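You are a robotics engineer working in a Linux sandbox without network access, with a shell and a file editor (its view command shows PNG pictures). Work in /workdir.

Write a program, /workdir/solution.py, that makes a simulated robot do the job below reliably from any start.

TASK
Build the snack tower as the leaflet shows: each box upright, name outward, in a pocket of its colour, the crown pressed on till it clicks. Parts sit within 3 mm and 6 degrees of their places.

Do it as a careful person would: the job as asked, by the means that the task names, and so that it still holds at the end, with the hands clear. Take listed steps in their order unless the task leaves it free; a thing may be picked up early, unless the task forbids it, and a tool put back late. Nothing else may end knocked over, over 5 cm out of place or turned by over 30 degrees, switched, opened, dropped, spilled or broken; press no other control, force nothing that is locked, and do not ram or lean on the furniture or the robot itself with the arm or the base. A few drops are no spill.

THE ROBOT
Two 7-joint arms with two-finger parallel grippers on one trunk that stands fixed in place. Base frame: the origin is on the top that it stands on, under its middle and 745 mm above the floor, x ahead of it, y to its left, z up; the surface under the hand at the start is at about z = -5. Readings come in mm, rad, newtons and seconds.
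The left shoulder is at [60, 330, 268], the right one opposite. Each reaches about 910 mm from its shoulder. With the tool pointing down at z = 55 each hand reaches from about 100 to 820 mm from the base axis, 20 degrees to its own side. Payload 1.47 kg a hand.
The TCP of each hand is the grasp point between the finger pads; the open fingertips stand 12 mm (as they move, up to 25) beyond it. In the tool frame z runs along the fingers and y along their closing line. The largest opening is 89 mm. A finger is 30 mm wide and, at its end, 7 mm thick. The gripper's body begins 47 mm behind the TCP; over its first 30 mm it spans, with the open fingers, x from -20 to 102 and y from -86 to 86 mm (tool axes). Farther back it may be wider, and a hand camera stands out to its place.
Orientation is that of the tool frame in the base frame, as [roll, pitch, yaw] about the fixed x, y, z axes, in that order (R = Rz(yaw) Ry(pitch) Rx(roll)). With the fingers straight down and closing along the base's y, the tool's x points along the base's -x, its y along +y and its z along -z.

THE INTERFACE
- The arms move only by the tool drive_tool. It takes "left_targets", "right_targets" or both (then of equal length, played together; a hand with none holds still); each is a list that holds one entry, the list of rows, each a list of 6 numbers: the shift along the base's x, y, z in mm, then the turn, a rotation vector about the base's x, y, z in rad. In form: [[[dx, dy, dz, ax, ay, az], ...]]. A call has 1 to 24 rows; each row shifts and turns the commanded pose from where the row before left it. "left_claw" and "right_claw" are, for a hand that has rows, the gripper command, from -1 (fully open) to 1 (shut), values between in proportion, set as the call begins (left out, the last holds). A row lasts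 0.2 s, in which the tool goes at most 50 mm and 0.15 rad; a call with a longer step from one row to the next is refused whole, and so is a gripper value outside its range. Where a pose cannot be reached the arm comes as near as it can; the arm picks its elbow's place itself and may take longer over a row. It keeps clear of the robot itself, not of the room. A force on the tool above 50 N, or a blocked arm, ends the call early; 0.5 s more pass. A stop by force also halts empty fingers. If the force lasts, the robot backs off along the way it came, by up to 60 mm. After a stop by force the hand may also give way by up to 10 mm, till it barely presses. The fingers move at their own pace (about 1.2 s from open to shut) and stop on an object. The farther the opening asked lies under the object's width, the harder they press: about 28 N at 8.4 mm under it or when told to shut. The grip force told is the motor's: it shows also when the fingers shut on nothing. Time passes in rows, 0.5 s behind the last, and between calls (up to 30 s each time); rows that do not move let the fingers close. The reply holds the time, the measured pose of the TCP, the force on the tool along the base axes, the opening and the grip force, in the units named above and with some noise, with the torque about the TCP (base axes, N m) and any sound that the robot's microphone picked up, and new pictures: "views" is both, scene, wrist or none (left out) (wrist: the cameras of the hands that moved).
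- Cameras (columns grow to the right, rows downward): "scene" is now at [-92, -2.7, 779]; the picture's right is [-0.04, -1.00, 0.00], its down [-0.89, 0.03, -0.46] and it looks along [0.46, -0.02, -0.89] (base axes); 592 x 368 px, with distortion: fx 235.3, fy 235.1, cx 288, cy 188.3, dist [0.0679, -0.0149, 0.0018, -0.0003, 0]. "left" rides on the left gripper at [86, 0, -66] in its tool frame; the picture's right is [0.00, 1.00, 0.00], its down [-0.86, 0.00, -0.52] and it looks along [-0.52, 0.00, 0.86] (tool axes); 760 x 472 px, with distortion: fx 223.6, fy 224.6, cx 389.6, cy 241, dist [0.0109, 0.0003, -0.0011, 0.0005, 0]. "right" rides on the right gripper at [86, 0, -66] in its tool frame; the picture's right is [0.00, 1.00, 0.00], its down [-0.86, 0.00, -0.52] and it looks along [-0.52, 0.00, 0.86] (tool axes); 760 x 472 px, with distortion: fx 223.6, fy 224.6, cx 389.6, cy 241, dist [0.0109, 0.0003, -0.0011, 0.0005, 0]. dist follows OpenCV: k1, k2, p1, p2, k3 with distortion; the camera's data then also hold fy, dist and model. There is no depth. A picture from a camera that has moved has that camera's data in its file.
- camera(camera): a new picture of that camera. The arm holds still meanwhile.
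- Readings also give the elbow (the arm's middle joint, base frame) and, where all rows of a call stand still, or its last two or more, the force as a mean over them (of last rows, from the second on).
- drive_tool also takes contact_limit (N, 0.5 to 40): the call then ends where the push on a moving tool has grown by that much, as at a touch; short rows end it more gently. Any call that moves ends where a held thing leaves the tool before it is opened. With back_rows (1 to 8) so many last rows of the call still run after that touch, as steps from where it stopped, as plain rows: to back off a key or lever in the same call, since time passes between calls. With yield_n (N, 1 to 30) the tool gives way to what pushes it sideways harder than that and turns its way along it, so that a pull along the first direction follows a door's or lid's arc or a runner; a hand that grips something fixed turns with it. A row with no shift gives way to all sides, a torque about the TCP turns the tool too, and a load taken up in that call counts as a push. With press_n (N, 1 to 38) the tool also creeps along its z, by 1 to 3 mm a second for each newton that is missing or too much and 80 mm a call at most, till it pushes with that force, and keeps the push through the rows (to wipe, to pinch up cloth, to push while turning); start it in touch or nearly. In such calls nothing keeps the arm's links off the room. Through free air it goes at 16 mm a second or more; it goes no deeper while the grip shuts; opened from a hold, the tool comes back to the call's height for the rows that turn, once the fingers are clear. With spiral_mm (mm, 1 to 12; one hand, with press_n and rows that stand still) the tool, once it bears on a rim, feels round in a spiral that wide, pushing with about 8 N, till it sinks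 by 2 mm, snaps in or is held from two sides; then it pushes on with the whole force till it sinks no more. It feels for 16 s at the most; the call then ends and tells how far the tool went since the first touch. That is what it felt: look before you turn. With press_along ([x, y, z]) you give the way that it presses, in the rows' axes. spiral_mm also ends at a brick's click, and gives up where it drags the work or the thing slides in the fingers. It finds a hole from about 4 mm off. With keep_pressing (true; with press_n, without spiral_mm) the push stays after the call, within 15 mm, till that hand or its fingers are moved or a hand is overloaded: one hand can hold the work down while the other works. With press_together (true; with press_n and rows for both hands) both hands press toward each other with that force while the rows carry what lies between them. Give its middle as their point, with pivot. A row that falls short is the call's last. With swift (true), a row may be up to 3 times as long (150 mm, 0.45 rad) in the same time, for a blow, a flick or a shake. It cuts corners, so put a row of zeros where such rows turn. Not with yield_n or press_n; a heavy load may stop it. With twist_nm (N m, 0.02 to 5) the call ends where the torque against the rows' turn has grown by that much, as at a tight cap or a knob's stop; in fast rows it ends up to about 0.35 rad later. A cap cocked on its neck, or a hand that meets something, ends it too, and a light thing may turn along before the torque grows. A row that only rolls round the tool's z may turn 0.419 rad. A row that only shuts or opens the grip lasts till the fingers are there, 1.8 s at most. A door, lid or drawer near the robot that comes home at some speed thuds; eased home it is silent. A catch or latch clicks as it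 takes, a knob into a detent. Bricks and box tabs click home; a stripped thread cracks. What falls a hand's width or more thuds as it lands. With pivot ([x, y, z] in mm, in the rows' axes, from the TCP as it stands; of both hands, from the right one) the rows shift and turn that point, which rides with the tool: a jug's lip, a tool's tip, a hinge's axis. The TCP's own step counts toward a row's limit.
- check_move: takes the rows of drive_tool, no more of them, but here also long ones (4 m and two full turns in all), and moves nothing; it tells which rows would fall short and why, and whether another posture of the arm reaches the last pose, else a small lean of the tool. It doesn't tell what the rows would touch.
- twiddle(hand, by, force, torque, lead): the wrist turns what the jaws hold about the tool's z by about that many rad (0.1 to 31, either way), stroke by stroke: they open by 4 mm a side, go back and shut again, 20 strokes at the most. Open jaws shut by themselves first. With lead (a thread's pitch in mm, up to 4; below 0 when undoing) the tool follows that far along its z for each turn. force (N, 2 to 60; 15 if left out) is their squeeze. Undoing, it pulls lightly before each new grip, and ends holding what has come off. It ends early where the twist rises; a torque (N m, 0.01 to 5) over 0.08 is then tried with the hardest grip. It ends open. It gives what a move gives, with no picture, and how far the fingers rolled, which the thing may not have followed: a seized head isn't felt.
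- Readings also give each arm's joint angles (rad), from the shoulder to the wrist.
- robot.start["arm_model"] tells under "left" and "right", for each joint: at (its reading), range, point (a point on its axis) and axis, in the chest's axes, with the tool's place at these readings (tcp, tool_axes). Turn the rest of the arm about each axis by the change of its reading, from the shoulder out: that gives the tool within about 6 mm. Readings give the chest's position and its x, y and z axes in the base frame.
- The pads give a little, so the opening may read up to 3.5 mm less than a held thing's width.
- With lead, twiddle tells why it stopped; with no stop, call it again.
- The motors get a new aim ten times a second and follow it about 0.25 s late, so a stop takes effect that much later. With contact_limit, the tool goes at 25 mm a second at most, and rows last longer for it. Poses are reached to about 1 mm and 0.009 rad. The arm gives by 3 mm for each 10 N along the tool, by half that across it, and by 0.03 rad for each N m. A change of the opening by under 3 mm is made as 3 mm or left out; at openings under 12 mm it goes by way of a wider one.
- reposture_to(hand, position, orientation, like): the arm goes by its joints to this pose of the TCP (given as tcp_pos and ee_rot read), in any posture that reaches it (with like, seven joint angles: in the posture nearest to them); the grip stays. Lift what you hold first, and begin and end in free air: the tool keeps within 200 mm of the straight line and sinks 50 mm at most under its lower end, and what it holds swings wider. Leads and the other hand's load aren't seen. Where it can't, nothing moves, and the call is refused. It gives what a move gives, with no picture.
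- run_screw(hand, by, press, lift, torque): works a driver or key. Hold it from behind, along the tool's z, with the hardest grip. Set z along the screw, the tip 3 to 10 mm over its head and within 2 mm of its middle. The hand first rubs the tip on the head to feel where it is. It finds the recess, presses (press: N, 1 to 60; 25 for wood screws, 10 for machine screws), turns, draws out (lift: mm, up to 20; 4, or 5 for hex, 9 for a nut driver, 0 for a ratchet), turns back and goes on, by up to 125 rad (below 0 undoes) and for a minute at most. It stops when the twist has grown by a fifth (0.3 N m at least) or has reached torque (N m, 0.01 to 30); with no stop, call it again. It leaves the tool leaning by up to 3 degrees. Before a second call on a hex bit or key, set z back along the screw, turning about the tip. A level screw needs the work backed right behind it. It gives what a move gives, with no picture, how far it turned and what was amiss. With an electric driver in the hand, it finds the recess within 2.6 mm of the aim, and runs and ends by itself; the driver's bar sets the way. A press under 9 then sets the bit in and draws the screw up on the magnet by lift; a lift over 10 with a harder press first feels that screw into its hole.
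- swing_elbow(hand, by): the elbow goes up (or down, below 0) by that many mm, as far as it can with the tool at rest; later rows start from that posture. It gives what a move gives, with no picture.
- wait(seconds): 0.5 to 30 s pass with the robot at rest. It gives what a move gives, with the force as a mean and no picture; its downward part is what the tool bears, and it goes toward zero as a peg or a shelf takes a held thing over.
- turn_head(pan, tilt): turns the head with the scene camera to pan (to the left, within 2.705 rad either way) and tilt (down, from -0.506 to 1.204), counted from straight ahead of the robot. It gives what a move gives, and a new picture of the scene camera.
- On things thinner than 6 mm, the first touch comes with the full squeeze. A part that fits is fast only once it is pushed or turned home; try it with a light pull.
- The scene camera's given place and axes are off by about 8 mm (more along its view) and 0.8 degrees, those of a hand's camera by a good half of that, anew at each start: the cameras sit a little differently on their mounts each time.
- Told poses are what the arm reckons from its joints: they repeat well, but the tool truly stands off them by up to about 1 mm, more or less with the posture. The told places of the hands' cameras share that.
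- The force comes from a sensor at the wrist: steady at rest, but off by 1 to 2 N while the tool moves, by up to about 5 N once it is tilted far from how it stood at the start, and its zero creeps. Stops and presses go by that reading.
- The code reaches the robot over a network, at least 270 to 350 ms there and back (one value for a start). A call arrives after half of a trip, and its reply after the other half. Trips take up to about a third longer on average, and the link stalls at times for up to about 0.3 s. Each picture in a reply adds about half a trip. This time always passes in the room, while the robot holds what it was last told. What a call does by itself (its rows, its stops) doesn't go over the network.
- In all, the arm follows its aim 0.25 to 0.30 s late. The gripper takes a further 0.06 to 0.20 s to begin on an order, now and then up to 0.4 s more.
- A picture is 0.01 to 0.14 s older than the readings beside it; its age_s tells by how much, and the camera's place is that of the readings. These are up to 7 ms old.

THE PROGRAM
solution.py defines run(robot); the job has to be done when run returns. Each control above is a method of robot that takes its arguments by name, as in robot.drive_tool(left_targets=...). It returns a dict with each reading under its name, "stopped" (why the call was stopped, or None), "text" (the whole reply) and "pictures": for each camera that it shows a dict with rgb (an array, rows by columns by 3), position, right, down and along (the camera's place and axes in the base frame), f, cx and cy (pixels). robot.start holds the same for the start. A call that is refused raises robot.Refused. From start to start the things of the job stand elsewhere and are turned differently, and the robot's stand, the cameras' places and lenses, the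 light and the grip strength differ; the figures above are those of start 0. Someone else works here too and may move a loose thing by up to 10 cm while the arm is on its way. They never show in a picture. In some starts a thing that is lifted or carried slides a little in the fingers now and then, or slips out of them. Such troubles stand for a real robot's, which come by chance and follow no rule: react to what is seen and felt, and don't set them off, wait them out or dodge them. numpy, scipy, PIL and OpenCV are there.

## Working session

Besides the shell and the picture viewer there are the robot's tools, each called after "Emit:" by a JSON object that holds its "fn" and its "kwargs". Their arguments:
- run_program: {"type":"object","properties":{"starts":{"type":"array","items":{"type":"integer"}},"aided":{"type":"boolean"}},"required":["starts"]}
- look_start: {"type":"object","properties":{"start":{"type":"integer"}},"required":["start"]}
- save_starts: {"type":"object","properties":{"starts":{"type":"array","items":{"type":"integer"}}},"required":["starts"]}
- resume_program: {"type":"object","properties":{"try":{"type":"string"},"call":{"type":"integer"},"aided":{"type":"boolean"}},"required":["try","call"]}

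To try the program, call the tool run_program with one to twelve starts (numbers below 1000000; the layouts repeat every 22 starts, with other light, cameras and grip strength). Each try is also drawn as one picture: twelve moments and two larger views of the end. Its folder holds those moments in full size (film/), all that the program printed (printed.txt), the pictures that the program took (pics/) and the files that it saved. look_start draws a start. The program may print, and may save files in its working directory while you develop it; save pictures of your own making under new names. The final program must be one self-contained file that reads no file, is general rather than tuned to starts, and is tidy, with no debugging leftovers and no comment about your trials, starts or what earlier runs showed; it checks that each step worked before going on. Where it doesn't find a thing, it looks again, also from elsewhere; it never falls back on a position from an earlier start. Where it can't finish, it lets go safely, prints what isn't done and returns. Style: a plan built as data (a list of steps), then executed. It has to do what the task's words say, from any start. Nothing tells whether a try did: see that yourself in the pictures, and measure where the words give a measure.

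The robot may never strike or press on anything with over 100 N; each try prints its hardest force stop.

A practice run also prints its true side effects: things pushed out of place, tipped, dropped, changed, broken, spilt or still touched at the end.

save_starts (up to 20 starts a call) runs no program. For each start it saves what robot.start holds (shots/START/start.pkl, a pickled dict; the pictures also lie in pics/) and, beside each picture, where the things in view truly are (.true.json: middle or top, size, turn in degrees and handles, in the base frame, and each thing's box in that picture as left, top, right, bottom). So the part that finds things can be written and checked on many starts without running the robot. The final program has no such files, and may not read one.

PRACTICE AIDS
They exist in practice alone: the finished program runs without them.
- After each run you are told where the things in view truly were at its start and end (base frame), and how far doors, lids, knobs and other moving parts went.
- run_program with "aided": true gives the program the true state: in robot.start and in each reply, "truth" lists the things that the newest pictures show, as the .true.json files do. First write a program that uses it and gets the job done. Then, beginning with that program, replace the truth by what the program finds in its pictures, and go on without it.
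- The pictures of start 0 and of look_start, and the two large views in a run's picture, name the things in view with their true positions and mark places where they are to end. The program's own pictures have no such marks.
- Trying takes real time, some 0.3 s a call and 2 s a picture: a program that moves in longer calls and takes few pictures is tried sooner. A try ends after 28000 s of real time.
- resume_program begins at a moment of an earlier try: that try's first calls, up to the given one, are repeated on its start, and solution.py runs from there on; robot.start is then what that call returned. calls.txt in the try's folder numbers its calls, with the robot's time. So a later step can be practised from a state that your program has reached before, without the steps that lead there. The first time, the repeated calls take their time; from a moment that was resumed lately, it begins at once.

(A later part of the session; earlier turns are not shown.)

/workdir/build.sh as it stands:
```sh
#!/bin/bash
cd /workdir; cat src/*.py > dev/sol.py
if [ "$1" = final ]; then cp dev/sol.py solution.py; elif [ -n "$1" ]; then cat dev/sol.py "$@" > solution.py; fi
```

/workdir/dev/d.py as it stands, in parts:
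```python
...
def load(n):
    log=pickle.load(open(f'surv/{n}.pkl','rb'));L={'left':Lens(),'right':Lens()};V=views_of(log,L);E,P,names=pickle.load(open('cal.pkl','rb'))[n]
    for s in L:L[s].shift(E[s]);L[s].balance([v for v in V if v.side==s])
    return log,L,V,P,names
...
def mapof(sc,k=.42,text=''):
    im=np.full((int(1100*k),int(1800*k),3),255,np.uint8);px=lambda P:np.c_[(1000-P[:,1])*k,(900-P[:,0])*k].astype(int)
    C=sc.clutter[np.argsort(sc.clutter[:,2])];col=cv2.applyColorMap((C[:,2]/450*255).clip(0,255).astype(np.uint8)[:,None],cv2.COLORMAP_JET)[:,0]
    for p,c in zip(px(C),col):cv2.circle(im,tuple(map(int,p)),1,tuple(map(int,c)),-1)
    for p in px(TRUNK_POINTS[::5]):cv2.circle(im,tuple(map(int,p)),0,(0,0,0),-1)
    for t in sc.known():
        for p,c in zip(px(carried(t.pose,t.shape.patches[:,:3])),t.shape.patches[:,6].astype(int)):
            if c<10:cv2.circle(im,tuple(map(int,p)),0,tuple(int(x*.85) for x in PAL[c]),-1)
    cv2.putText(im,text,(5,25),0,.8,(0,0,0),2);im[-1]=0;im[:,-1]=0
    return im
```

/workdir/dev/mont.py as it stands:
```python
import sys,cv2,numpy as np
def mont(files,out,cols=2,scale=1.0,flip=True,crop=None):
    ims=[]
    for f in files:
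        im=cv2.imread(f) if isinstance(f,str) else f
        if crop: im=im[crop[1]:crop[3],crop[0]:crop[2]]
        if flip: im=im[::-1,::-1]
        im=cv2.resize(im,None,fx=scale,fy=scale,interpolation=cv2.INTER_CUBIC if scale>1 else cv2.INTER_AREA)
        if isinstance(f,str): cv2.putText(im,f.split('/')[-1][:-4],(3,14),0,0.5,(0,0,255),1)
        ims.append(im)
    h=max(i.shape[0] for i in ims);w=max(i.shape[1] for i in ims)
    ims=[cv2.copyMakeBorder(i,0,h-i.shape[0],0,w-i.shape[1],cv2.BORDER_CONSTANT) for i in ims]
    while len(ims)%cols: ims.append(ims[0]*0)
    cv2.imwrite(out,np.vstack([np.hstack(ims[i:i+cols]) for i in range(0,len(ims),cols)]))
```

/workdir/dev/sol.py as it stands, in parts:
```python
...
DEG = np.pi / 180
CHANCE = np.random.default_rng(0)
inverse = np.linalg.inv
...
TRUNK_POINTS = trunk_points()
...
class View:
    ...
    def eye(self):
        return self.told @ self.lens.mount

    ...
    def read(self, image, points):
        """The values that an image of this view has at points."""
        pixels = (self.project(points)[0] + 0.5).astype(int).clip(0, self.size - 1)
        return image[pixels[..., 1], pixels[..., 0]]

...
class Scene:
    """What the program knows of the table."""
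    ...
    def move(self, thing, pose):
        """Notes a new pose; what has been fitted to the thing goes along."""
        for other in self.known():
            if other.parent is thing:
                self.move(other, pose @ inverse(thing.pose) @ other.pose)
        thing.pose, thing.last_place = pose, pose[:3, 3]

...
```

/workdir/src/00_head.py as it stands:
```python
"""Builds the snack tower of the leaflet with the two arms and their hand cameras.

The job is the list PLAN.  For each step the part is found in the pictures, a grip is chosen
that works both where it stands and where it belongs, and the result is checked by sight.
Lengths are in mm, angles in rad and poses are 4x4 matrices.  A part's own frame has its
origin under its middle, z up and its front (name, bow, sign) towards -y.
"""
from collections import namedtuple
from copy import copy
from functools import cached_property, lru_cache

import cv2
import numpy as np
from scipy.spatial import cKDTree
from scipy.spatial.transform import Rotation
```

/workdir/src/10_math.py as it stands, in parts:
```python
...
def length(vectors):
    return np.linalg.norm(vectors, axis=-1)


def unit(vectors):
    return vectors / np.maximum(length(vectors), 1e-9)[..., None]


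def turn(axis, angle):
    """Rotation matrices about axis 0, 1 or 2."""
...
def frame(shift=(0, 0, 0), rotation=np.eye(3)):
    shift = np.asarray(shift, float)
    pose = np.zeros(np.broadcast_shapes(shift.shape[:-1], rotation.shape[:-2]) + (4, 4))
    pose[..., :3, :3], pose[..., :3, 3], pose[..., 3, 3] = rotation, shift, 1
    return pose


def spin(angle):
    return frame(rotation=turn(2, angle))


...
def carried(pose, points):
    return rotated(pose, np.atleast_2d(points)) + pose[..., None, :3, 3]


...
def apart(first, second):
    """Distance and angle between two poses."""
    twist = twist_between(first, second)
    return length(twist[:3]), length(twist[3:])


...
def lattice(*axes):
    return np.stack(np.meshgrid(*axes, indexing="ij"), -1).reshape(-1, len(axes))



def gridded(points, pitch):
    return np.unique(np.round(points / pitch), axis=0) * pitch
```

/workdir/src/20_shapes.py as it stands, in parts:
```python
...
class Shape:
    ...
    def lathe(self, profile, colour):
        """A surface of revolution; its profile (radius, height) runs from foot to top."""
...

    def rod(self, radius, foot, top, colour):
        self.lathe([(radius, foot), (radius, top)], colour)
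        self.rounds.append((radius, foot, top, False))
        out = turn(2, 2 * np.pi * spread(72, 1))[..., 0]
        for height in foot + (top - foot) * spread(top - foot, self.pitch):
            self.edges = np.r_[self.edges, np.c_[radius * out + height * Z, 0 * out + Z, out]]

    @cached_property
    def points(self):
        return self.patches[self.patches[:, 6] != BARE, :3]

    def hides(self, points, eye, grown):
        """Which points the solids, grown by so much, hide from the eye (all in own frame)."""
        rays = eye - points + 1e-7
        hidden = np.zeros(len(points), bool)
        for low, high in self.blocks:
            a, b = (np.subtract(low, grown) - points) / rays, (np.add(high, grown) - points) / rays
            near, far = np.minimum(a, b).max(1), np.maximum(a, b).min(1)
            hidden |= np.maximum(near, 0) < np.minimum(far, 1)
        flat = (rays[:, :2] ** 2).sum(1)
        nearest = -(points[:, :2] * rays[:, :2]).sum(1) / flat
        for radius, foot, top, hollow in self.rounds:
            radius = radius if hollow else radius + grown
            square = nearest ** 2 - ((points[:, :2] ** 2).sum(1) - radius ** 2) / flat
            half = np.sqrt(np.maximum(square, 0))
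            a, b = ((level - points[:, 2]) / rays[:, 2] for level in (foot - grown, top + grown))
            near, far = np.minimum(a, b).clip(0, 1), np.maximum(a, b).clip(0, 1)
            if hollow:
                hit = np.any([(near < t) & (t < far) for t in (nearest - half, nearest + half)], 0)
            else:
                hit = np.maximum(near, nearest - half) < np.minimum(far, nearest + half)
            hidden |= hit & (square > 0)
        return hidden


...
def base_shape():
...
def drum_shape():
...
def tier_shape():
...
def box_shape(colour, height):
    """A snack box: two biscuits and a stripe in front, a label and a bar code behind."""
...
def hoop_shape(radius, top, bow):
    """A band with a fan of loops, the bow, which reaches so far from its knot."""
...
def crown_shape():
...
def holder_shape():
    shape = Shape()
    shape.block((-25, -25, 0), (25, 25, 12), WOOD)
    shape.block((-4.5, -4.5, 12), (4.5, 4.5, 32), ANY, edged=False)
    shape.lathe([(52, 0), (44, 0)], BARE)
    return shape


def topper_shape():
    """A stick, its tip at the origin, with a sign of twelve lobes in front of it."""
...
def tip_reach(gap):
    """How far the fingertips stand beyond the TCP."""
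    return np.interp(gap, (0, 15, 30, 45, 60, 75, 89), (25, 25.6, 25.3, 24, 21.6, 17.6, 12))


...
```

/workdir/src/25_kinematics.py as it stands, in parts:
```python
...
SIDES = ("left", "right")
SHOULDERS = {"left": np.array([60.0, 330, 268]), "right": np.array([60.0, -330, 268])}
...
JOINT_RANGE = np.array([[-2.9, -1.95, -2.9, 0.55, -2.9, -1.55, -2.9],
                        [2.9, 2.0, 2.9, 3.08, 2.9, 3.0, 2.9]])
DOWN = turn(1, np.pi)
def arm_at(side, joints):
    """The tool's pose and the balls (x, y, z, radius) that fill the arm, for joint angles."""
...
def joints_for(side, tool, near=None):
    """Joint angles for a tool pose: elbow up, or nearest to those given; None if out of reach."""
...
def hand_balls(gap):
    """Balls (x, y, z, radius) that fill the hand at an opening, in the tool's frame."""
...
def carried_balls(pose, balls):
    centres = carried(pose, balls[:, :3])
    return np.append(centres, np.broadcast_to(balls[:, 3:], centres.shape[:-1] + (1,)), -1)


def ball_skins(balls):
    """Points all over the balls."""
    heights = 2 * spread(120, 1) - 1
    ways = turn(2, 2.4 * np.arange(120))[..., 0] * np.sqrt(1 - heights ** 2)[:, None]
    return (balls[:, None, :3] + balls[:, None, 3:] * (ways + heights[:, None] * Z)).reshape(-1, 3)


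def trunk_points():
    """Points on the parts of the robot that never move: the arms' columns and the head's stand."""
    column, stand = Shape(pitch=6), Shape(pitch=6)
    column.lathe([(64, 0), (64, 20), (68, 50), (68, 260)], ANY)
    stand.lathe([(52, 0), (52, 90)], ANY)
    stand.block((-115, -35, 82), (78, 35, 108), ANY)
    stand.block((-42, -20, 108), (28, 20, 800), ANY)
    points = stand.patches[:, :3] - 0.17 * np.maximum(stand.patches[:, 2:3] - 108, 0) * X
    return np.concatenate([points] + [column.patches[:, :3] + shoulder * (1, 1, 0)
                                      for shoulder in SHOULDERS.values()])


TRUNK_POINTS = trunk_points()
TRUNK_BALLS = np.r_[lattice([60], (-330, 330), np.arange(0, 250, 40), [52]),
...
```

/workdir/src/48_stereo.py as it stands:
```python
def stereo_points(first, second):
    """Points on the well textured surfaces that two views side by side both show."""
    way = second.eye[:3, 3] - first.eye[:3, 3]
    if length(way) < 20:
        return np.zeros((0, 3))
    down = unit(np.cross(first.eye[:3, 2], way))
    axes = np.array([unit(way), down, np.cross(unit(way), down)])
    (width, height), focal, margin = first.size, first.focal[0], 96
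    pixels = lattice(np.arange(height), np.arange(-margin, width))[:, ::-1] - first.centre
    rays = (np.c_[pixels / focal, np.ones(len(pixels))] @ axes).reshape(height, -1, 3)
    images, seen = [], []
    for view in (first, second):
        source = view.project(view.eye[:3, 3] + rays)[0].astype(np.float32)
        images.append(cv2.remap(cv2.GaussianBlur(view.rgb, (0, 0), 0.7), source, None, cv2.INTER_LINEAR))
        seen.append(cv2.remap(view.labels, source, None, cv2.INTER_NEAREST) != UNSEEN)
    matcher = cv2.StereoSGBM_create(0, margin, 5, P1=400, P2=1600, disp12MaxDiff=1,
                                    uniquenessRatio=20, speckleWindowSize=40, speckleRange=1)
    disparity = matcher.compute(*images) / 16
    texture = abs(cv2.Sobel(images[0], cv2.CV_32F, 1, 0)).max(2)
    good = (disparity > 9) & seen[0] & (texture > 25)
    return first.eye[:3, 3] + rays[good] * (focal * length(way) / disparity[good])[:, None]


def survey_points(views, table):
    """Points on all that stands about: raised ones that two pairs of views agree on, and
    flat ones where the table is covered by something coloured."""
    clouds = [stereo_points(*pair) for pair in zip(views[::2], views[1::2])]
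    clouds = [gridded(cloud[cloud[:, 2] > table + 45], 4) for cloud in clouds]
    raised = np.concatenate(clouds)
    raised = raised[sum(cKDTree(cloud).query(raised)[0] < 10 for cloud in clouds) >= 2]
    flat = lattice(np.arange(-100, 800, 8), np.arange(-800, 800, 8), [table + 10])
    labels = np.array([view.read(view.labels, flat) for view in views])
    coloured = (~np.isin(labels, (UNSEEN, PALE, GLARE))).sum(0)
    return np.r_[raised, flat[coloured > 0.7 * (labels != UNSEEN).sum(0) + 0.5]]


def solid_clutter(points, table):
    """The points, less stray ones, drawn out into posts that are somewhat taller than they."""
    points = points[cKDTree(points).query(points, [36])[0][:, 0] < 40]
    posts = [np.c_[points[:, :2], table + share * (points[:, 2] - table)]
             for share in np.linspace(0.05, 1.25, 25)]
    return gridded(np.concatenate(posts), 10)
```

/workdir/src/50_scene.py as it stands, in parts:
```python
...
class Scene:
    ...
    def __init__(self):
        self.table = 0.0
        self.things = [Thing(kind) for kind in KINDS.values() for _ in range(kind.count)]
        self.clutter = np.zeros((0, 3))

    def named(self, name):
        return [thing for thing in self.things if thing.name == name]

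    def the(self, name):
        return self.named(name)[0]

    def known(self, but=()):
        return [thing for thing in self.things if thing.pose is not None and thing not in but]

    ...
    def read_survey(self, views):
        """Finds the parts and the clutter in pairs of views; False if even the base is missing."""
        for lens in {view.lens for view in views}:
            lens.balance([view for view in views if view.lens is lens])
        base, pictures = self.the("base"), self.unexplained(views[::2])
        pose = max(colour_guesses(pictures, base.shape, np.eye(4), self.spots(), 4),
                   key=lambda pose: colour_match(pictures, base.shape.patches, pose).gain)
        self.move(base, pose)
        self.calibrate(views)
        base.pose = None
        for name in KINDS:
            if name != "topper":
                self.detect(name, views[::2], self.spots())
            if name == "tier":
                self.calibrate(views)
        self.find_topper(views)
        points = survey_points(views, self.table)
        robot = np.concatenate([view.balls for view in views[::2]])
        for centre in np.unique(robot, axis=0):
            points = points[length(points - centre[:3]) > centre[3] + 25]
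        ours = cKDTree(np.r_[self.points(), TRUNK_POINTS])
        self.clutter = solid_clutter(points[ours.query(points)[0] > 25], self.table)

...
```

View /tmp/a.png

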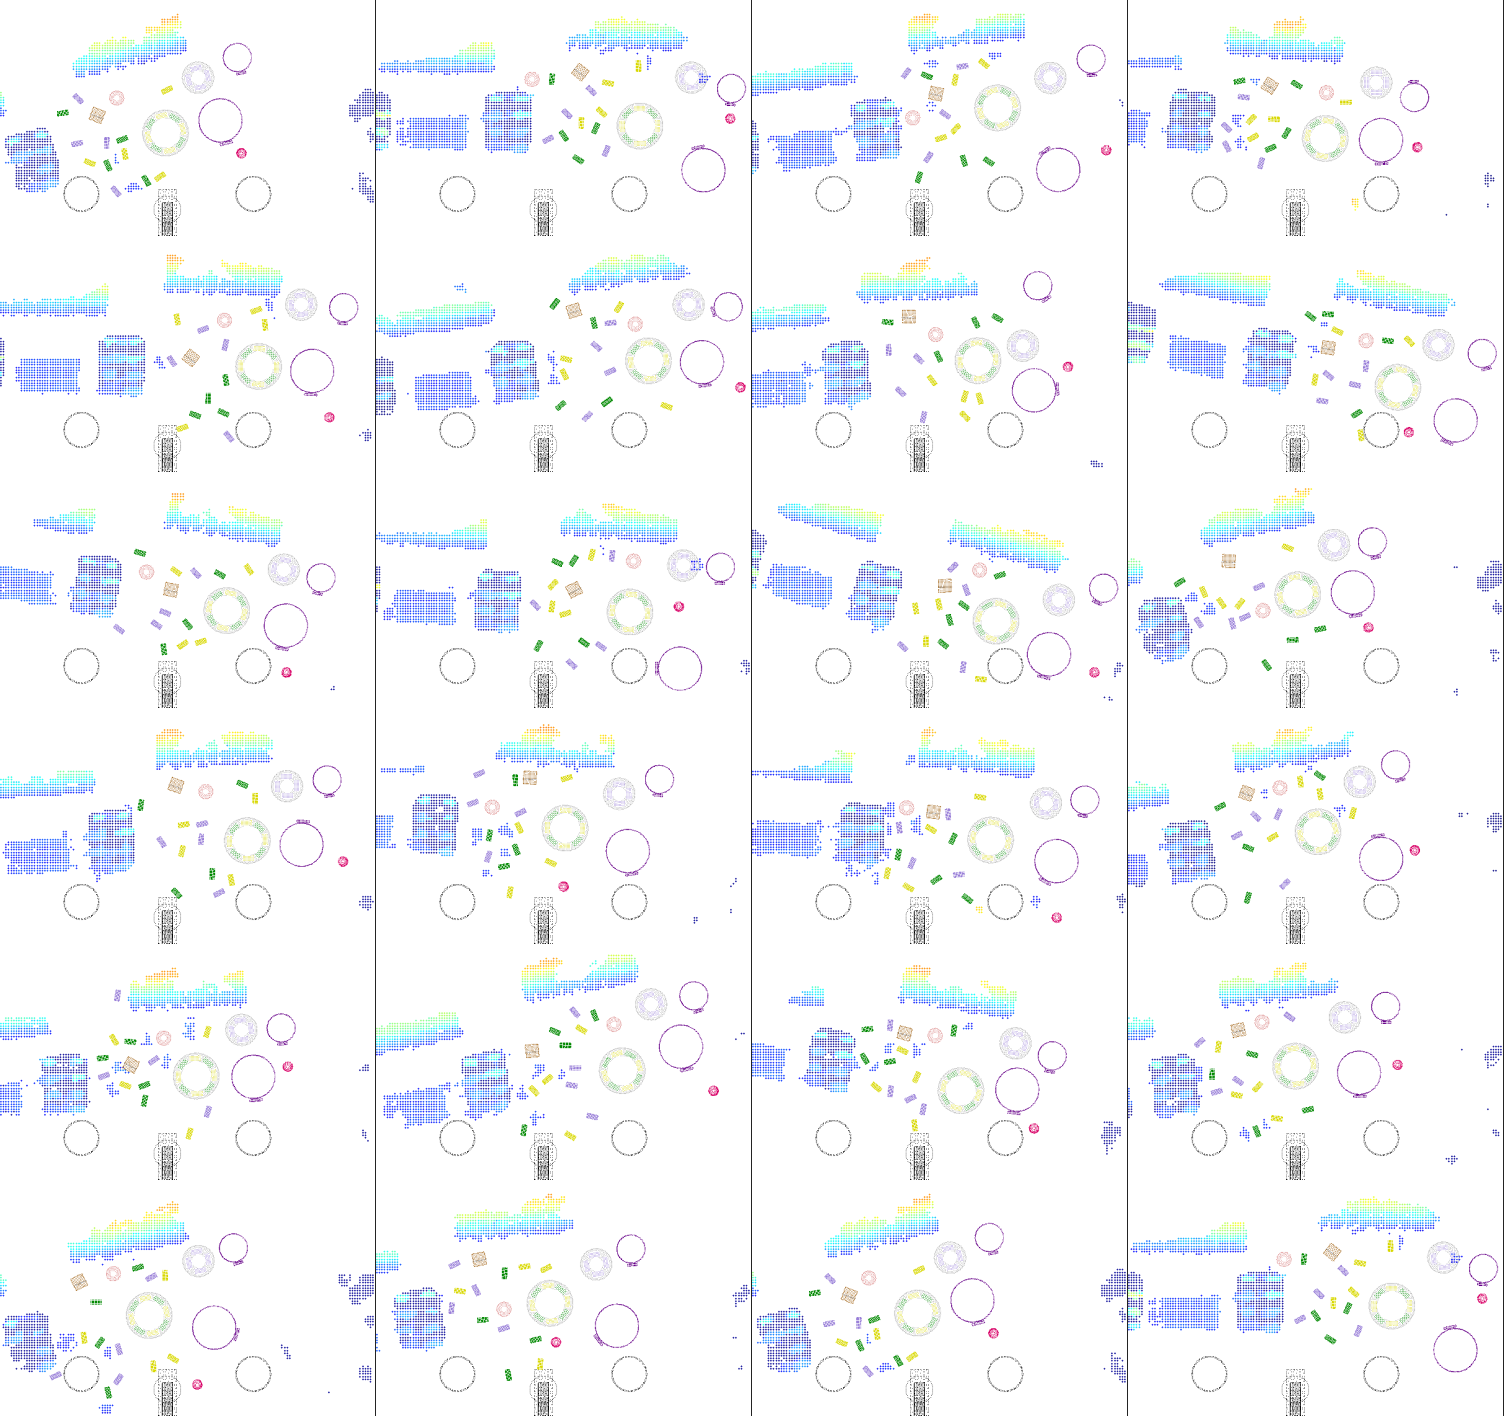

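```bash
cd /workdir && python3 - <<'E'
p='src/48_stereo.py';s=open(p).read()
s=s.replace("(texture > 25)","(texture > 60)").replace("table + 45]","table + 35]")
i=s.index('def solid_clutter')
s=s[:i]+'''def solid_clutter(points, table):
    """The points that lie in large patches, drawn out into posts somewhat taller than they."""
    points = points[cKDTree(points).query(points, [6])[0][:, 0] < 14]
    cells = tuple((points[:, :2] / 14 + 100).astype(int).clip(0, 199).T)
    covered = np.zeros((200, 200), np.uint8)
    covered[cells] = 1
    _, patches, sizes, _ = cv2.connectedComponentsWithStats(covered)
    points = points[sizes[patches[cells], cv2.CC_STAT_AREA] > 22]
    posts = [np.c_[points[:, :2], table + share * (points[:, 2] - table)]
             for share in np.linspace(0.05, 1.25, 25)]
    return gridded(np.concatenate(posts), 10)
'''
open(p,'w').write(s)
E
cat > dev/t11.py <<'E'
from d import *
def scene_of(n):
    sc=Scene();sc.table,P,sc.clutter=pickle.load(open(f'surv/things{n}.pkl','rb'))
    for t,p in zip(sc.things,P):sc.move(t,p)
    return sc
for n in map(int,sys.argv[1:]):
    log,L,V,P,names=load(n);sc=scene_of(n);views=[V[i+j+k] for i in (2,6,10,14) for j in (0,1) for k in (0,2)]
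    points = survey_points(views, sc.table)
    robot = np.concatenate([view.balls for view in views[::2]])
    for centre in np.unique(robot, axis=0):
        points = points[length(points - centre[:3]) > centre[3] + 25]
    ours = cKDTree(np.r_[sc.points(), TRUNK_POINTS])
    sc.clutter = solid_clutter(points[ours.query(points)[0] > 25], sc.table)
    pickle.dump((sc.table,[t.pose for t in sc.things],sc.clutter),open(f'surv/things{n}.pkl','wb'));cv2.imwrite(f'/tmp/m{n}.png',mapof(sc,text=str(n)))
E
./build.sh; cd dev; export OMP_NUM_THREADS=1; (python3 t11.py $(seq 0 10) &  python3 t11.py $(seq 11 21); wait); python3 -c "
import cv2,numpy as np
ims=[cv2.resize(cv2.imread(f'/tmp/m{n%22}.png')[40:420,150:],None,fx=.55,fy=.55,interpolation=cv2.INTER_AREA) for n in range(24)]
cv2.imwrite('/tmp/a.png',np.vstack([np.hstack(ims[i:i+4]) for i in range(0,24,4)]))"
```

```text
(no output)
```

View /tmp/a.png

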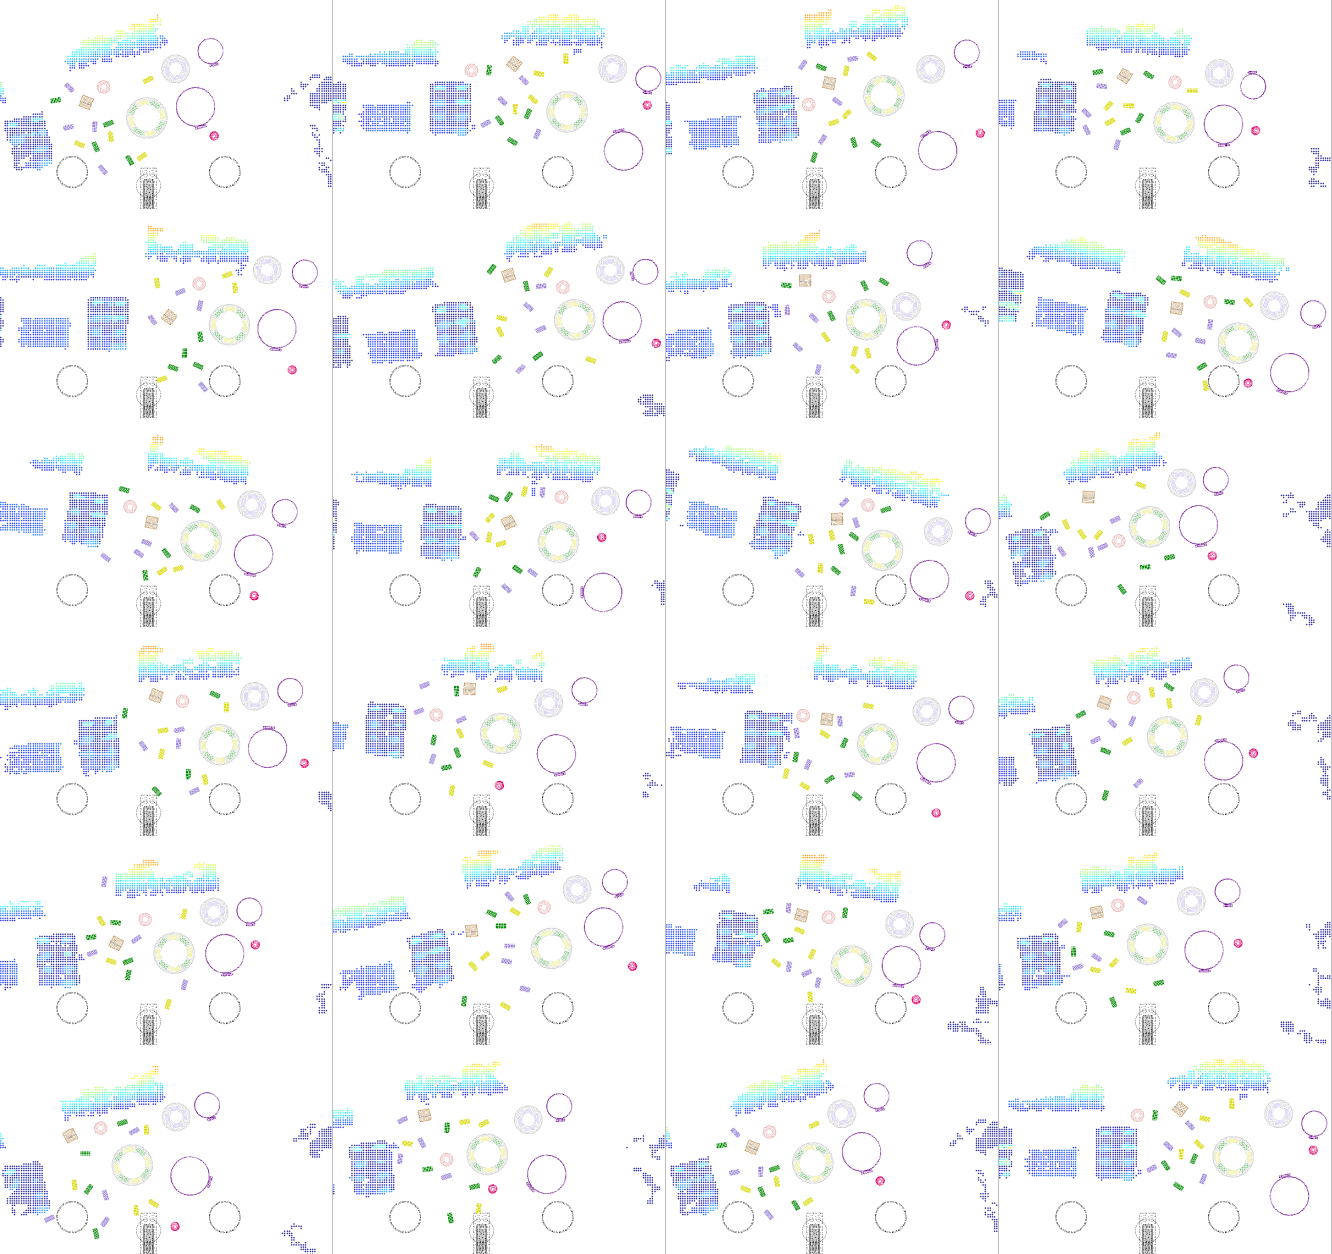

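```bash
cd /workdir && cat > src/40_kinds.py <<'E'


# ---------------------------------------------------------------- the parts and how to hold them

Grip = namedtuple("Grip", "tool width cost")


def grips_at(centre, headings, width, cost=0.0, depth=11, most=180):
    """Grips whose fingertips reach so deep past a point of a part, tilted up to so many degrees.

    At heading 0 the fingers close along the part's y.
    """
    tilts = [tilt for tilt in range(-165, 181, 15) if abs(tilt) <= most]
    return [Grip(frame(centre, turn(2, heading) @ turn(1, tilt) @ turn(2, flip) @ DOWN)
                 @ frame((depth - tip_reach(width)) * Z), width, cost)
            for heading, tilt, flip in lattice(headings, tilts, (0, 180)) * DEG]


def box_grips(height):
    grips = []
    for level, extra in ((height - 15, 0), (height / 2, 3), (20, 5)):
        for aside in (0, -1, 1):
            grips += grips_at((12 * aside, 0, level), [0], 18, extra + 3 * abs(aside))
            grips += grips_at((0, 5 * aside, level), [90], 42, extra + 1 + abs(aside))
    return grips


def hoop_grips(radius, top, bow):
    return (grips_at((0, -radius - 12, bow), [90], 2 * bow, 0, bow - top - 1, 0)
            + grips_at((0, -radius - 12, 1.15 * bow), [90], 2 * bow, 3, 6, 45)
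            + [grip for heading in range(45, 316, 30) for grip in grips_at(
                turn(2, heading * DEG) @ (0, 0.5 - radius, top - 3), [heading], 4, 8, 8, 30)])


class Kind:
    """A kind of part.

    usual: how well its colours and its edges match in a good sighting.
    squeeze: by how much the fingers are told to close past its width.
    sinks: how far it goes down into its seat from where it could first touch.
    rests: the ways, other than upright, in which it can lie on the table.
    twins: the turns that leave its outline, but not its colours, as they are.
    vague_turns: turns about its axis that only its edges tell apart.
    """

    def __init__(self, name, shape, usual, grips=(), squeeze=9, sinks=17, count=1, rests=(),
                 twins=(np.eye(4),), vague_turns=()):
        self.name, self.shape, self.count, self.grips = name, shape, count, grips
        self.usual_quality, self.usual_support = usual
        self.squeeze, self.sinks = squeeze, sinks
        self.twins, self.vague_turns = np.array(twins), np.array(vague_turns) * DEG
        self.rests = [np.eye(4)]
        for axis, degrees in rests:
            rotation = turn(axis, degrees * DEG)
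            points = shape.points @ rotation.T
            self.rests.append(frame(-np.r_[points[:, :2].mean(0), points[:, 2].min()], rotation))


def box_kind(name, colour, height, quality):
    return Kind(name, box_shape(colour, height), (quality, 0.75), box_grips(height), squeeze=5,
                count=4, rests=[(0, 90), (0, -90), (1, 90), (1, -90), (0, 180)],
                twins=spin([0, np.pi]))


ALL_ROUND = range(0, 180, 15)
KINDS = {kind.name: kind for kind in (
    Kind("base", base_shape(), (0.5, 0.85), grips_at((0, 0, 26), (0, 90), 14, 0, 6, 30),
         twins=spin([0, np.pi / 4])),
    Kind("tier", tier_shape(), (0.4, 0.82), grips_at((0, 0, 54), ALL_ROUND, 24),
         rests=[(0, 132)], vague_turns=range(15, 90, 15)),
    Kind("large hoop", hoop_shape(84, 18, 26), (0.85, 0.72), hoop_grips(84, 18, 26), sinks=60),
    Kind("small hoop", hoop_shape(55, 14, 20), (0.85, 0.6), hoop_grips(55, 14, 20), sinks=49),
    Kind("drum", drum_shape(), (0.85, 0.78), grips_at((0, 0, 60), ALL_ROUND, 56),
         rests=[(0, 90)], vague_turns=range(15, 90, 15)),
    box_kind("yellow box", YELLOW, 75, 0.8), box_kind("green box", GREEN, 75, 0.7),
    box_kind("purple box", LILAC, 62, 0.7),
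    Kind("crown", crown_shape(), (0.9, 0.8), grips_at((0, 0, 18), ALL_ROUND, 38), sinks=11,
         rests=[(0, 90), (0, 180)]),
    Kind("holder", holder_shape(), (0.8, 0.8)),
    Kind("topper", topper_shape(), (0.6, 0.7), grips_at((0, -0.6, 69), [0], 5, most=90),
         rests=[(0, 90), (0, -90)], twins=spin([0, np.pi])))}
E
cat > src/05_plan.py <<'E'


# ---------------------------------------------------------------- the job

# A seat lies at a radius and height from the part named by "on", at each of the turns (degrees)
# from the front of the part named by "facing".  A single part may take any of its seats.
Step = namedtuple("Step", "action part on facing radius height turns", defaults=(None,) * 5)
QUARTERS = (0, 90, 180, 270)
PLAN = [
    Step("stand", "base"),
    Step("fit", "drum", "base", "base", 0, 14, QUARTERS),
    Step("fit", "yellow box", "base", "base", 68, 14, QUARTERS),
    Step("fit", "green box", "base", "base", 68, 14, (45, 135, 225, 315)),
    Step("inspect", "base"),
    Step("fit", "large hoop", "base", "base", 0, 30, (0,)),
    Step("fit", "tier", "drum", "base", 0, 79, QUARTERS),
    Step("fit", "purple box", "tier", "tier", 37, 6, QUARTERS),
    Step("inspect", "tier"),
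    Step("fit", "small hoop", "tier", "base", 0, 19.7, (0,)),
    Step("fit", "crown", "tier", "base", 0, 72, QUARTERS),
    Step("press", "crown"),
    Step("fit", "topper", "crown", "base", 0, 14, (0,)),
    Step("inspect", "base"),
]
E
cat > src/60_planner.py <<'E'


# ---------------------------------------------------------------- choosing grips and ways

HOVER = 115
PARKED = {side: joints_for(side, frame((200, sign * 560, 420), turn(2, sign * 120 * -DEG) @ DOWN))
          for side, sign in zip(SIDES, (1, -1))}
Station = namedtuple("Station", "cost tool way opening joints")
Move = namedtuple("Move", "cost side grip source pick goal place")


class Space:
    """What a hand has to keep off: the table, the parts, the clutter and the robot's trunk."""

    def __init__(self, scene, but=()):
        self.table = scene.table
        self.trees = [(cKDTree(scene.points(but)), 0), (scene.clutter, 8), (TRUNK, 0)]

    def room(self, balls):
        """The least distance of any of the balls from all that."""
        centres, radii = balls[..., :3].reshape(-1, 3), balls[..., 3].ravel()
        gaps = [tree.query(centres, distance_upper_bound=radii.max() + 40)[0] - radii - margin
                for tree, margin in self.trees]
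        return min(np.min(gaps), 3 * (centres[:, 2] - radii - self.table).min() + 3, 30)


def swept(balls, way):
    return balls + np.array([0, 7, 15, 25, 40, 60, 85, HOVER])[:, None, None] * np.r_[way, 0]


class Site:
    """A pose of a thing, and the stations from which a hand can take it or leave it there."""

    def __init__(self, planner, space, thing, pose, seat=None, grips=None):
        self.planner, self.space, self.thing, self.pose, self.seat = planner, space, thing, pose, seat
        self.grips = grips or thing.kind.grips
        self.tools = pose @ np.array([grip.tool for grip in self.grips])
        leans = np.arccos(-self.tools[:, 2, 2].clip(-1, 1)) / DEG
        self.least_costs = np.where(leans < 80, (leans / 22) ** 2, np.inf)
        self.entry, self.station = lru_cache(None)(self.entry), lru_cache(None)(self.station)

    def entry(self, index):
        """The room that the hand has in a grip, and the best way out for it."""
        tool, shape = self.tools[index], self.thing.shape
        hand = carried_balls(tool, hand_balls(round(self.grips[index].width + 6)))
        load = carried_balls(self.pose, shape.beads)
        best, most = (0, Z), self.space.room(hand)
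        upward_only = self.seat is not None or self.thing.name == "topper" or tool[2, 2] < -0.99
        for way in [Z] if upward_only else [Z, -tool[:3, 2]]:
            if most > best[0] + 1.5:
                path = swept(hand, way)
                own = carried_balls(inverse(self.pose), path.reshape(-1, 4))
                room = self.space.room(path)
                if (room > best[0] + 1.5 and (shape.tree.query(own[:, :3])[0] - own[:, 3]).min() > 1
                        and self.space.room(swept(load, way)) > min(self.space.room(load), 4) - 1.5):
                    best = room, way
        return best

    def station(self, side, index):
        """How the arm of one side comes to a grip, or None."""
        tool = self.tools[index]
        low = None if self.planner.has_failed(side, tool) else joints_for(side, tool)
        if low is None or not self.entry(index)[0]:
            return None
        room, way = self.entry(index)
        high = joints_for(side, frame(HOVER * way) @ tool, low)
        if high is None or abs(high - low).max() > 1.2:
            return None
        postures = np.array([low, high])
        balls = arm_at(side, postures)[1][:, 2:]
        arm_room = min(self.space.room(balls), gap_between(balls, self.planner.idle_balls[side]))
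        if arm_room < 5:
            return None
        slack = np.minimum(postures - JOINT_RANGE[0], JOINT_RANGE[1] - postures).min()
        cost = (self.least_costs[index] + max(40 / room - 2, 0) + 30 / arm_room - 1
                + 20 * max(0.25 - slack, 0) + 0.5 * (low[2] ** 2 + low[4] ** 2))
        return Station(cost, tool, way, min(self.grips[index].width + 6 + min(room, 16), 88), high)


class Planner:
    """Chooses which arm takes which part in which grip, and where it is set down on the way."""

    def __init__(self, scene):
        self.scene, self.failures = scene, []
        self.idle_balls = {side: robot_balls(other, PARKED[other])
                           for side, other in zip(SIDES, SIDES[::-1])}

    def has_failed(self, side, tool):
        return any(side == failed and np.all(np.less(apart(tool, pose), (8, 8 * DEG)))
                   for failed, pose in self.failures)

    def sites(self, thing, seats=(), grips=None):
        """The site where the thing is, and one for each of the seats."""
        space = Space(self.scene, [thing])
        return (Site(self, space, thing, thing.pose, None, grips),
                [Site(self, space, thing, self.scene.seat_pose(seat), seat, grips) for seat in seats])

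    @staticmethod
    def best_move(pairs, limit=np.inf, sides=SIDES):
        """The cheapest move under a limit between any pair of sites, or None."""
        options = [(bound, n, index) for n, (source, goal) in enumerate(pairs)
                   for index, bound in enumerate(source.least_costs + goal.least_costs
                                                 + [grip.cost for grip in source.grips])]
        best = None
        for bound, n, index in sorted(options):
            if bound >= limit:
                break
            source, goal = pairs[n]
            for side in sides:
                pick = source.station(side, index)
                place = pick and goal.station(side, index)
                cost = pick.cost + place.cost + source.grips[index].cost if place else np.inf
                if cost < limit:
                    best, limit = Move(cost, side, source.grips[index], source, pick, goal, place), cost - 0.5
        return best

    def free_sites(self, source, sides, near, rests=(np.eye(4),), shunned=()):
        """Sites on free parts of the table that the arms of these sides reach, near a point."""
        scene, thing = self.scene, source.thing
        obstacles = np.r_[scene.points([thing]), scene.clutter.data, TRUNK.data]
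        spots = scene.table_spots
        for side in sides:
            spots = spots[abs(length((spots - SHOULDERS[side])[:, :2]) - 420) < 220]
        for point in shunned:
            spots = spots[length(spots - point) > 170]
        size = max(length(carried(rest, thing.shape.points)[:, :2]).max() for rest in rests)
        rooms = cKDTree(obstacles[:, :2]).query(spots[:, :2])[0] - size
        order = np.argsort(0.06 * length(spots - near) - rooms.clip(max=60))
        spots = spots[order[rooms[order] > 8]]
        for _ in range(5):
            if len(spots):
                yield [Site(self, source.space, thing, frame(spots[0], turn(2, k * np.pi / 4)) @ rest,
                            None, source.grips) for rest in rests for k in range(8)]
                spots = spots[length(spots - spots[0]) > 80]

    def sides_for(self, sites):
        return [side for side in SIDES if self.best_move(list(zip(sites, sites)), sides=[side])]

    def relay(self, source, goals, limit):
        """The first of two moves that bring a thing to one of the goals by way of the table."""
        takers, givers = self.sides_for([source]), self.sides_for(goals)
        if not takers or not givers:
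            return None
        needed = {sides[0] for sides in (takers, givers) if len(sides) == 1}
        rests = source.thing.kind.rests[:1 if source.pose[2, 2] > -0.3 else 3]
        best = None
        for sites in self.free_sites(source, needed, goals[0].pose[:3, 3], rests):
            for site in sites:
                first = self.best_move([(source, site)], limit)
                second = first and self.best_move([(site, goal) for goal in goals], limit - first.cost)
                if second:
                    best, limit = first, first.cost + second.cost - 1
        return best

    def next_move(self, things, seats):
        """A move that brings one of the things to one of the seats, or nearer to that."""
        sites = [self.sites(thing, seats) for thing in things]
        move = self.best_move([(source, goal) for source, goals in sites for goal in goals])
        if move and move.cost < 30:
            return move
        for source, goals in sites:
            relay = self.relay(source, goals, move.cost - 8 if move else np.inf)
            if relay:
                return relay
        return move or self.clearing(things[0].pose[:3, 3], things)

    def clearing(self, point, spared):
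        """A move that takes the nearest loose part away from a point, or None."""
        loose_things = [thing for thing in self.scene.known(spared) if thing.parent is None
                        and thing.name not in ("base", "holder", "topper")]
        distances = {thing: length(carried(thing.pose, thing.shape.points) - point).min()
                     for thing in loose_things}
        for thing in sorted(loose_things, key=distances.get):
            source, _ = self.sites(thing)
            for side in self.sides_for([source]) if distances[thing] < 130 else ():
                for sites in self.free_sites(source, [side], point, shunned=[point]):
                    move = self.best_move([(source, site) for site in sites])
                    if move:
                        return move
        return None


def find_route(space, side, start, goal, hand, obstacles):
    """Postures that lead from start to goal, by straight joint moves, clear of everything.

    hand: the balls that ride on the tool.  obstacles: the balls of the other arm.
    """
    def room(postures):
        tools, arm = arm_at(side, postures)
        balls = np.concatenate([carried_balls(tools, hand), arm[:, 2:]], 1)
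        return min(space.room(balls[:, :len(hand)]), space.room(balls[:, len(hand):]),
                   gap_between(balls, obstacles))

    def raised(posture, rise):
        return joints_for(side, frame(rise * Z) @ arm_at(side, posture)[0], posture)

    def is_clear(first, second):
        count = int(abs(second - first).max() / 0.05) + 2
        return room(np.linspace(first, second, count)) >= min(20, room(np.array([first, second])) - 3)

    middle = (start + goal) / 2
    detours = [[]] + [[raised(posture, rise) for posture in postures] for rise in (60, 130, 220)
                      for postures in ([middle], [start], [goal], [start, goal], [start, middle, goal])]
    for _ in range(150):
        via = (start + CHANCE.uniform(size=7) * (goal - start) + CHANCE.normal(0, 0.3, 7))
        detours.append([via.clip(*JOINT_RANGE)])
    for detour in detours:
        if all(via is not None and room(via[None]) > min(20, room(np.array([start, goal])) - 1)
               for via in detour):
            stops = [start] + detour + [goal]
            if all(map(is_clear, stops, stops[1:])):
                return stops[1:]
    return None
E
python3 - <<'E'
p='/workdir/src/25_kinematics.py';s=open(p).read()
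i=s.index('def ball_skins');j=s.index('def trunk_points')
s=s[:i]+'''def robot_balls(side, joints):
    """Balls that fill an arm and its open hand."""
    tool, balls = arm_at(side, joints)
    return np.r_[balls, carried_balls(tool, lattice((-20, 60), (-45, 45), (-90, -15), [50]))]


def gap_between(balls, others):
    balls = balls.reshape(-1, 1, 4)
    return (length(balls[..., :3] - others[:, :3]) - balls[..., 3] - others[:, 3]).min()


'''+s[j:]
s=s.replace("column.lathe([(64, 0), (64, 20), (68, 50), (68, 260)], ANY)","column.lathe([(64, 0), (66, 50), (66, 260)], ANY)")
s=s.replace("TRUNK_POINTS = trunk_points()","TRUNK = cKDTree(trunk_points())")
open(p,'w').write(s)
p='/workdir/src/20_shapes.py';s=open(p).read()
s=s.replace('''    def hides(self''','''    @cached_property
    def tree(self):
        return cKDTree(self.points)

    @cached_property
    def beads(self):
        """Some of the points, as balls of no size."""
        points = CHANCE.permutation(self.points)[:200]
        return np.c_[points, np.zeros(len(points))]

    def hides(self''')
open(p,'w').write(s)
p='/workdir/src/50_scene.py';s=open(p).read()
s=s.replace("TRUNK_POINTS","TRUNK.data")
s=s.replace("self.clutter = np.zeros((0, 3))","self.clutter = cKDTree(lattice(np.arange(150, 900, 30), np.arange(-900, 900, 30), [200]))\n        self.table_spots = np.zeros((0, 3))")
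s=s.replace("self.clutter = solid_clutter(points[ours.query(points)[0] > 25], self.table)","""self.clutter = cKDTree(solid_clutter(points[ours.query(points)[0] > 25], self.table))
        self.map_table()

    def map_table(self):
        \"\"\"Notes the spots that are surely on the table: those between the parts and the arms.\"\"\"
        hull = Delaunay(np.r_[self.points()[::20], list(SHOULDERS.values())][:, :2])
        spots = self.spots()
        self.table_spots = spots[hull.find_simplex(spots[:, :2]) >= 0]

    def seat_pose(self, seat):
        step, degrees = seat
        front = self.the(step.facing).pose[:3, 0]
        heading = np.arctan2(front[1], front[0]) + degrees * DEG
        return (frame(self.the(step.on).pose[:3, 3], turn(2, heading))
                @ frame((0, -step.radius, step.height)))""")
open(p,'w').write(s)
p='/workdir/src/00_head.py';s=open(p).read()
s=s.replace("import cKDTree","import Delaunay, cKDTree");open(p,'w').write(s)
p='/workdir/dev/d.py';s=open(p).read()
s=s.replace("TRUNK_POINTS","TRUNK.data").replace("C=sc.clutter[np.argsort(sc.clutter[:,2])]","C=sc.clutter.data;C=C[np.argsort(C[:,2])]")
s+='''
def scene_of(n):
    sc=Scene();sc.table,P,C=pickle.load(open(f'surv/things{n}.pkl','rb'));sc.clutter=cKDTree(C)
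    for t,p in zip(sc.things,P):sc.move(t,p)
    sc.map_table();return sc
'''
open(p,'w').write(s)
E
cat > dev/p1.py <<'E'
from d import *
def desc(m):
    ln=lambda s:round(np.degrees(np.arccos(-s.tool[2,2].clip(-1,1))));i=[g is m.grip for g in m.source.grips].index(True)
    return '%s %s%s c%.0f w%d g%d lean %d/%d room %.0f/%.0f'%(m.source.thing.name[:7],m.side[0],'' if m.goal.seat else ' RELAY',m.cost,m.grip.width,m.grip.cost,ln(m.pick),ln(m.place),m.source.entry(i)[0],m.goal.entry(i)[0])
for n in map(int,sys.argv[1:]):
    sc=scene_of(n);pl=Planner(sc);t0=time.time();o=[];b=sc.the('base');sides='';q=dict(PARKED);vias=0
    d=(b.pose[:3,3]-SHOULDERS['right'])*(1,1,0)
    if length(d)<222: sc.move(b,frame(unit(d)*(222-length(d)))@b.pose)
    k=np.argmax([(b.pose@spin(k*np.pi/2))[0,1] for k in range(4)]);b.pose=b.pose@spin(k*np.pi/2)
    for st in PLAN:
        if st.action!='fit':continue
        for it in range(10):
            th=[t for t in sc.named(st.part) if t.parent is None]
            if not th:break
            seats=[(st,a) for a in st.turns if (st,a) not in [t.seat for t in sc.things]]
            m=pl.next_move(th,seats)
            if m is None:
                o.append('FAIL %s %s'%(st.part,th[0].pose[:2,3].round()));t=th[0];sc.move(t,sc.seat_pose(seats[0]));t.parent=sc.the(st.on);t.seat=seats[0];continue
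            t=m.source.thing;sides+=m.side[0]
            hand=hand_balls(round(m.pick.opening))
            r1=find_route(Space(sc),m.side,q[m.side],m.pick.joints,hand,pl.idle_balls[m.side])
            r2=find_route(Space(sc,[t]),m.side,m.pick.joints,m.place.joints,np.r_[hand,carried_balls(inverse(m.grip.tool),t.shape.beads)],pl.idle_balls[m.side]);q=dict(PARKED);q[m.side]=m.place.joints
            if r1 is None or r2 is None:o.append('NOROUTE %s %d'%(t.name,r1 is None))
            else: vias+=len(r1)+len(r2)-2
            if m.cost>14 or not m.goal.seat:o.append(desc(m))
            sc.move(t,m.goal.pose)
            if m.goal.seat:t.parent=sc.the(st.on);t.seat=m.goal.seat
    print(n,round(time.time()-t0),sides,vias,' | '.join(o),flush=True)
E
./build.sh; cd dev; export OMP_NUM_THREADS=1; python3 -c "
from d import *
print(PARKED)
for s in SIDES:
  for i in range(4):
    T=frame((400,0,100),Rotation.from_rotvec(CHANCE.normal(size=3)*.5).as_matrix()@DOWN);q=joints_for(s,T);print(q,apart(T,arm_at(s,q)[0]))
"; timeout 500 python3 p1.py 0 1
```

```text
{'left': array([-1.01, -0.64, -0.01,  2.04, -0.01,  1.73,  0.03]), 'right': array([-1.01, -0.64, -0.01,  2.04, -0.01,  1.73,  0.03])}
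[ 0.82  0.2  -0.02  2.19 -0.12  0.77 -1.93] (np.float64(5.859716316086629e-13), np.float64(9.080898291610667e-16))
[ 1.07  0.15 -0.23  2.31 -0.38  0.6  -1.81] (np.float64(3.4954080877721605e-13), np.float64(7.539805772095803e-16))
[ 0.96  0.84 -0.14  1.25 -0.11  1.83 -2.67] (np.float64(2.5460839292419616e-13), np.float64(2.6249986587236666e-16))
[-0.49  0.34  1.08  2.7  -0.31 -0.33 -2.33] (np.float64(1.9065862296939058e-13), np.float64(2.6368589850097905e-16))
[ 1.09  1.22 -0.3   0.77 -0.21  2.22 -1.65] (np.float64(5.339954392427426e-13), np.float64(5.746270270582783e-17))
[ 1.21  0.32 -0.28  2.05 -0.4   0.99 -1.79] (np.float64(3.537225614168458e-13), np.float64(5.310309909315129e-16))
[ 0.29  0.43  0.31  1.92  0.37  1.16 -2.69] (np.float64(1.530555893832145e-13), np.float64(2.6618607050485856e-16))
[-0.65  0.5   1.2   2.7  -0.26 -0.32 -2.69] (np.float64(1.632702903446565e-13), np.float64(1.2744096799249053e-16))
0 9 lrrrrrrlrlrrrlrrlr 0 
1 40 lrlrrrlrrrrrrrrrrrr 1 large h r c14 w52 g3 lean 15/15 room 30/5 | purple  r c24 w42 g2 lean 15/15 room 30/2 | purple  r RELAY c0 w18 g0 lean 0/0 room 22/30
```

```bash
cd /workdir/dev; export OMP_NUM_THREADS=1; (timeout 570 python3 p1.py $(seq 2 10) > /tmp/o1 2>&1 & timeout 570 python3 p1.py $(seq 11 21) > /tmp/o2 2>&1; wait); cat /tmp/o1 /tmp/o2
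```

```text
2 9 lrrrrrllrrrrrrrrrr 3 
3 54 lrllllrlrlrrrrrlrrl 2 purple  r RELAY c3 w18 g0 lean 15/15 room 15/30
4 36 lrrrllrlrrrrrrlrrrr 5 large h r c16 w52 g3 lean 15/15 room 30/5 | purple  l RELAY c9 w18 g3 lean 30/30 room 12/30
5 10 rrrrrrrlrrrrrrrrrr 2 green b r c18 w18 g0 lean 30/30 room 15/4 | purple  r c25 w42 g2 lean 15/15 room 30/2
6 31 lllllrlllrrrrlrrrrr 3 purple  l c16 w42 g2 lean 0/0 room 4/5 | purple  r RELAY c1 w18 g0 lean 15/15 room 21/30
7 30 rrrlrlrrllrrrrrlrrrr 5 yellow  r RELAY c16 w42 g2 lean 30/30 room 6/22 | green b l RELAY c3 w42 g1 lean 15/15 room 16/30 | large h r c18 w52 g3 lean 15/15 room 30/5
8 45 lllrlllllrlrlllrlrrl 5 large h r RELAY c10 w4 g8 lean 0/0 room 23/23 | purple  r RELAY c1 w18 g0 lean 15/15 room 30/18
9 43 rlrlrllrrrlrllrllrrr 4 large h r RELAY c10 w4 g8 lean 0/0 room 23/23 | purple  l RELAY c1 w18 g0 lean 15/15 room 30/30
10 22 llrlrlllrrlrlllrrrr 7 yellow  r c20 w42 g2 lean 30/30 room 8/14 | large h r RELAY c12 w4 g8 lean 0/0 room 23/23 | purple  r c28 w42 g2 lean 15/15 room 11/2
11 7 lrlrlrllrllrrlrrll 3 
12 21 llrlllrlllrrrllrrrr 6 green b l RELAY c4 w42 g1 lean 15/15 room 13/30 | large h r c16 w52 g3 lean 15/15 room 30/5 | purple  r c17 w42 g2 lean 15/15 room 30/5
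13 8 llrrlrrlllrlrllrll 2 large h l c20 w52 g3 lean 15/15 room 4/5
14 15 llrlrllllrrrlrlrrrr 5 green b l RELAY c2 w42 g1 lean 0/0 room 14/30 | large h r c21 w52 g3 lean 15/15 room 30/5 | purple  r c16 w42 g2 lean 15/15 room 7/5
15 8 llrllllrrlrrlrrrrr 0 
16 37 rllrllrlllrlllrlrrr 5 purple  l c24 w42 g2 lean 15/15 room 6/2 | purple  r RELAY c0 w18 g0 lean 0/0 room 17/30
17 10 rlrllrlllrrlrrrrrr 2 large h r c14 w52 g3 lean 15/15 room 30/5
18 21 llrlllllllllrlrllrrl 3 green b l RELAY c6 w42 g2 lean 15/15 room 8/30 | large h l RELAY c9 w4 g8 lean 0/0 room 15/23
19 8 lrrlrrlrrlrrrrlrrl 1 
20 9 rlrlrrlrllllrlrll 1 purple  l c26 w42 g2 lean 15/15 room 30/2 | FAIL purple box [ 53. 429.]
21 6 lrlllrllrllllrrrll 1 purple  r c19 w42 g2 lean 30/30 room 5/4
```

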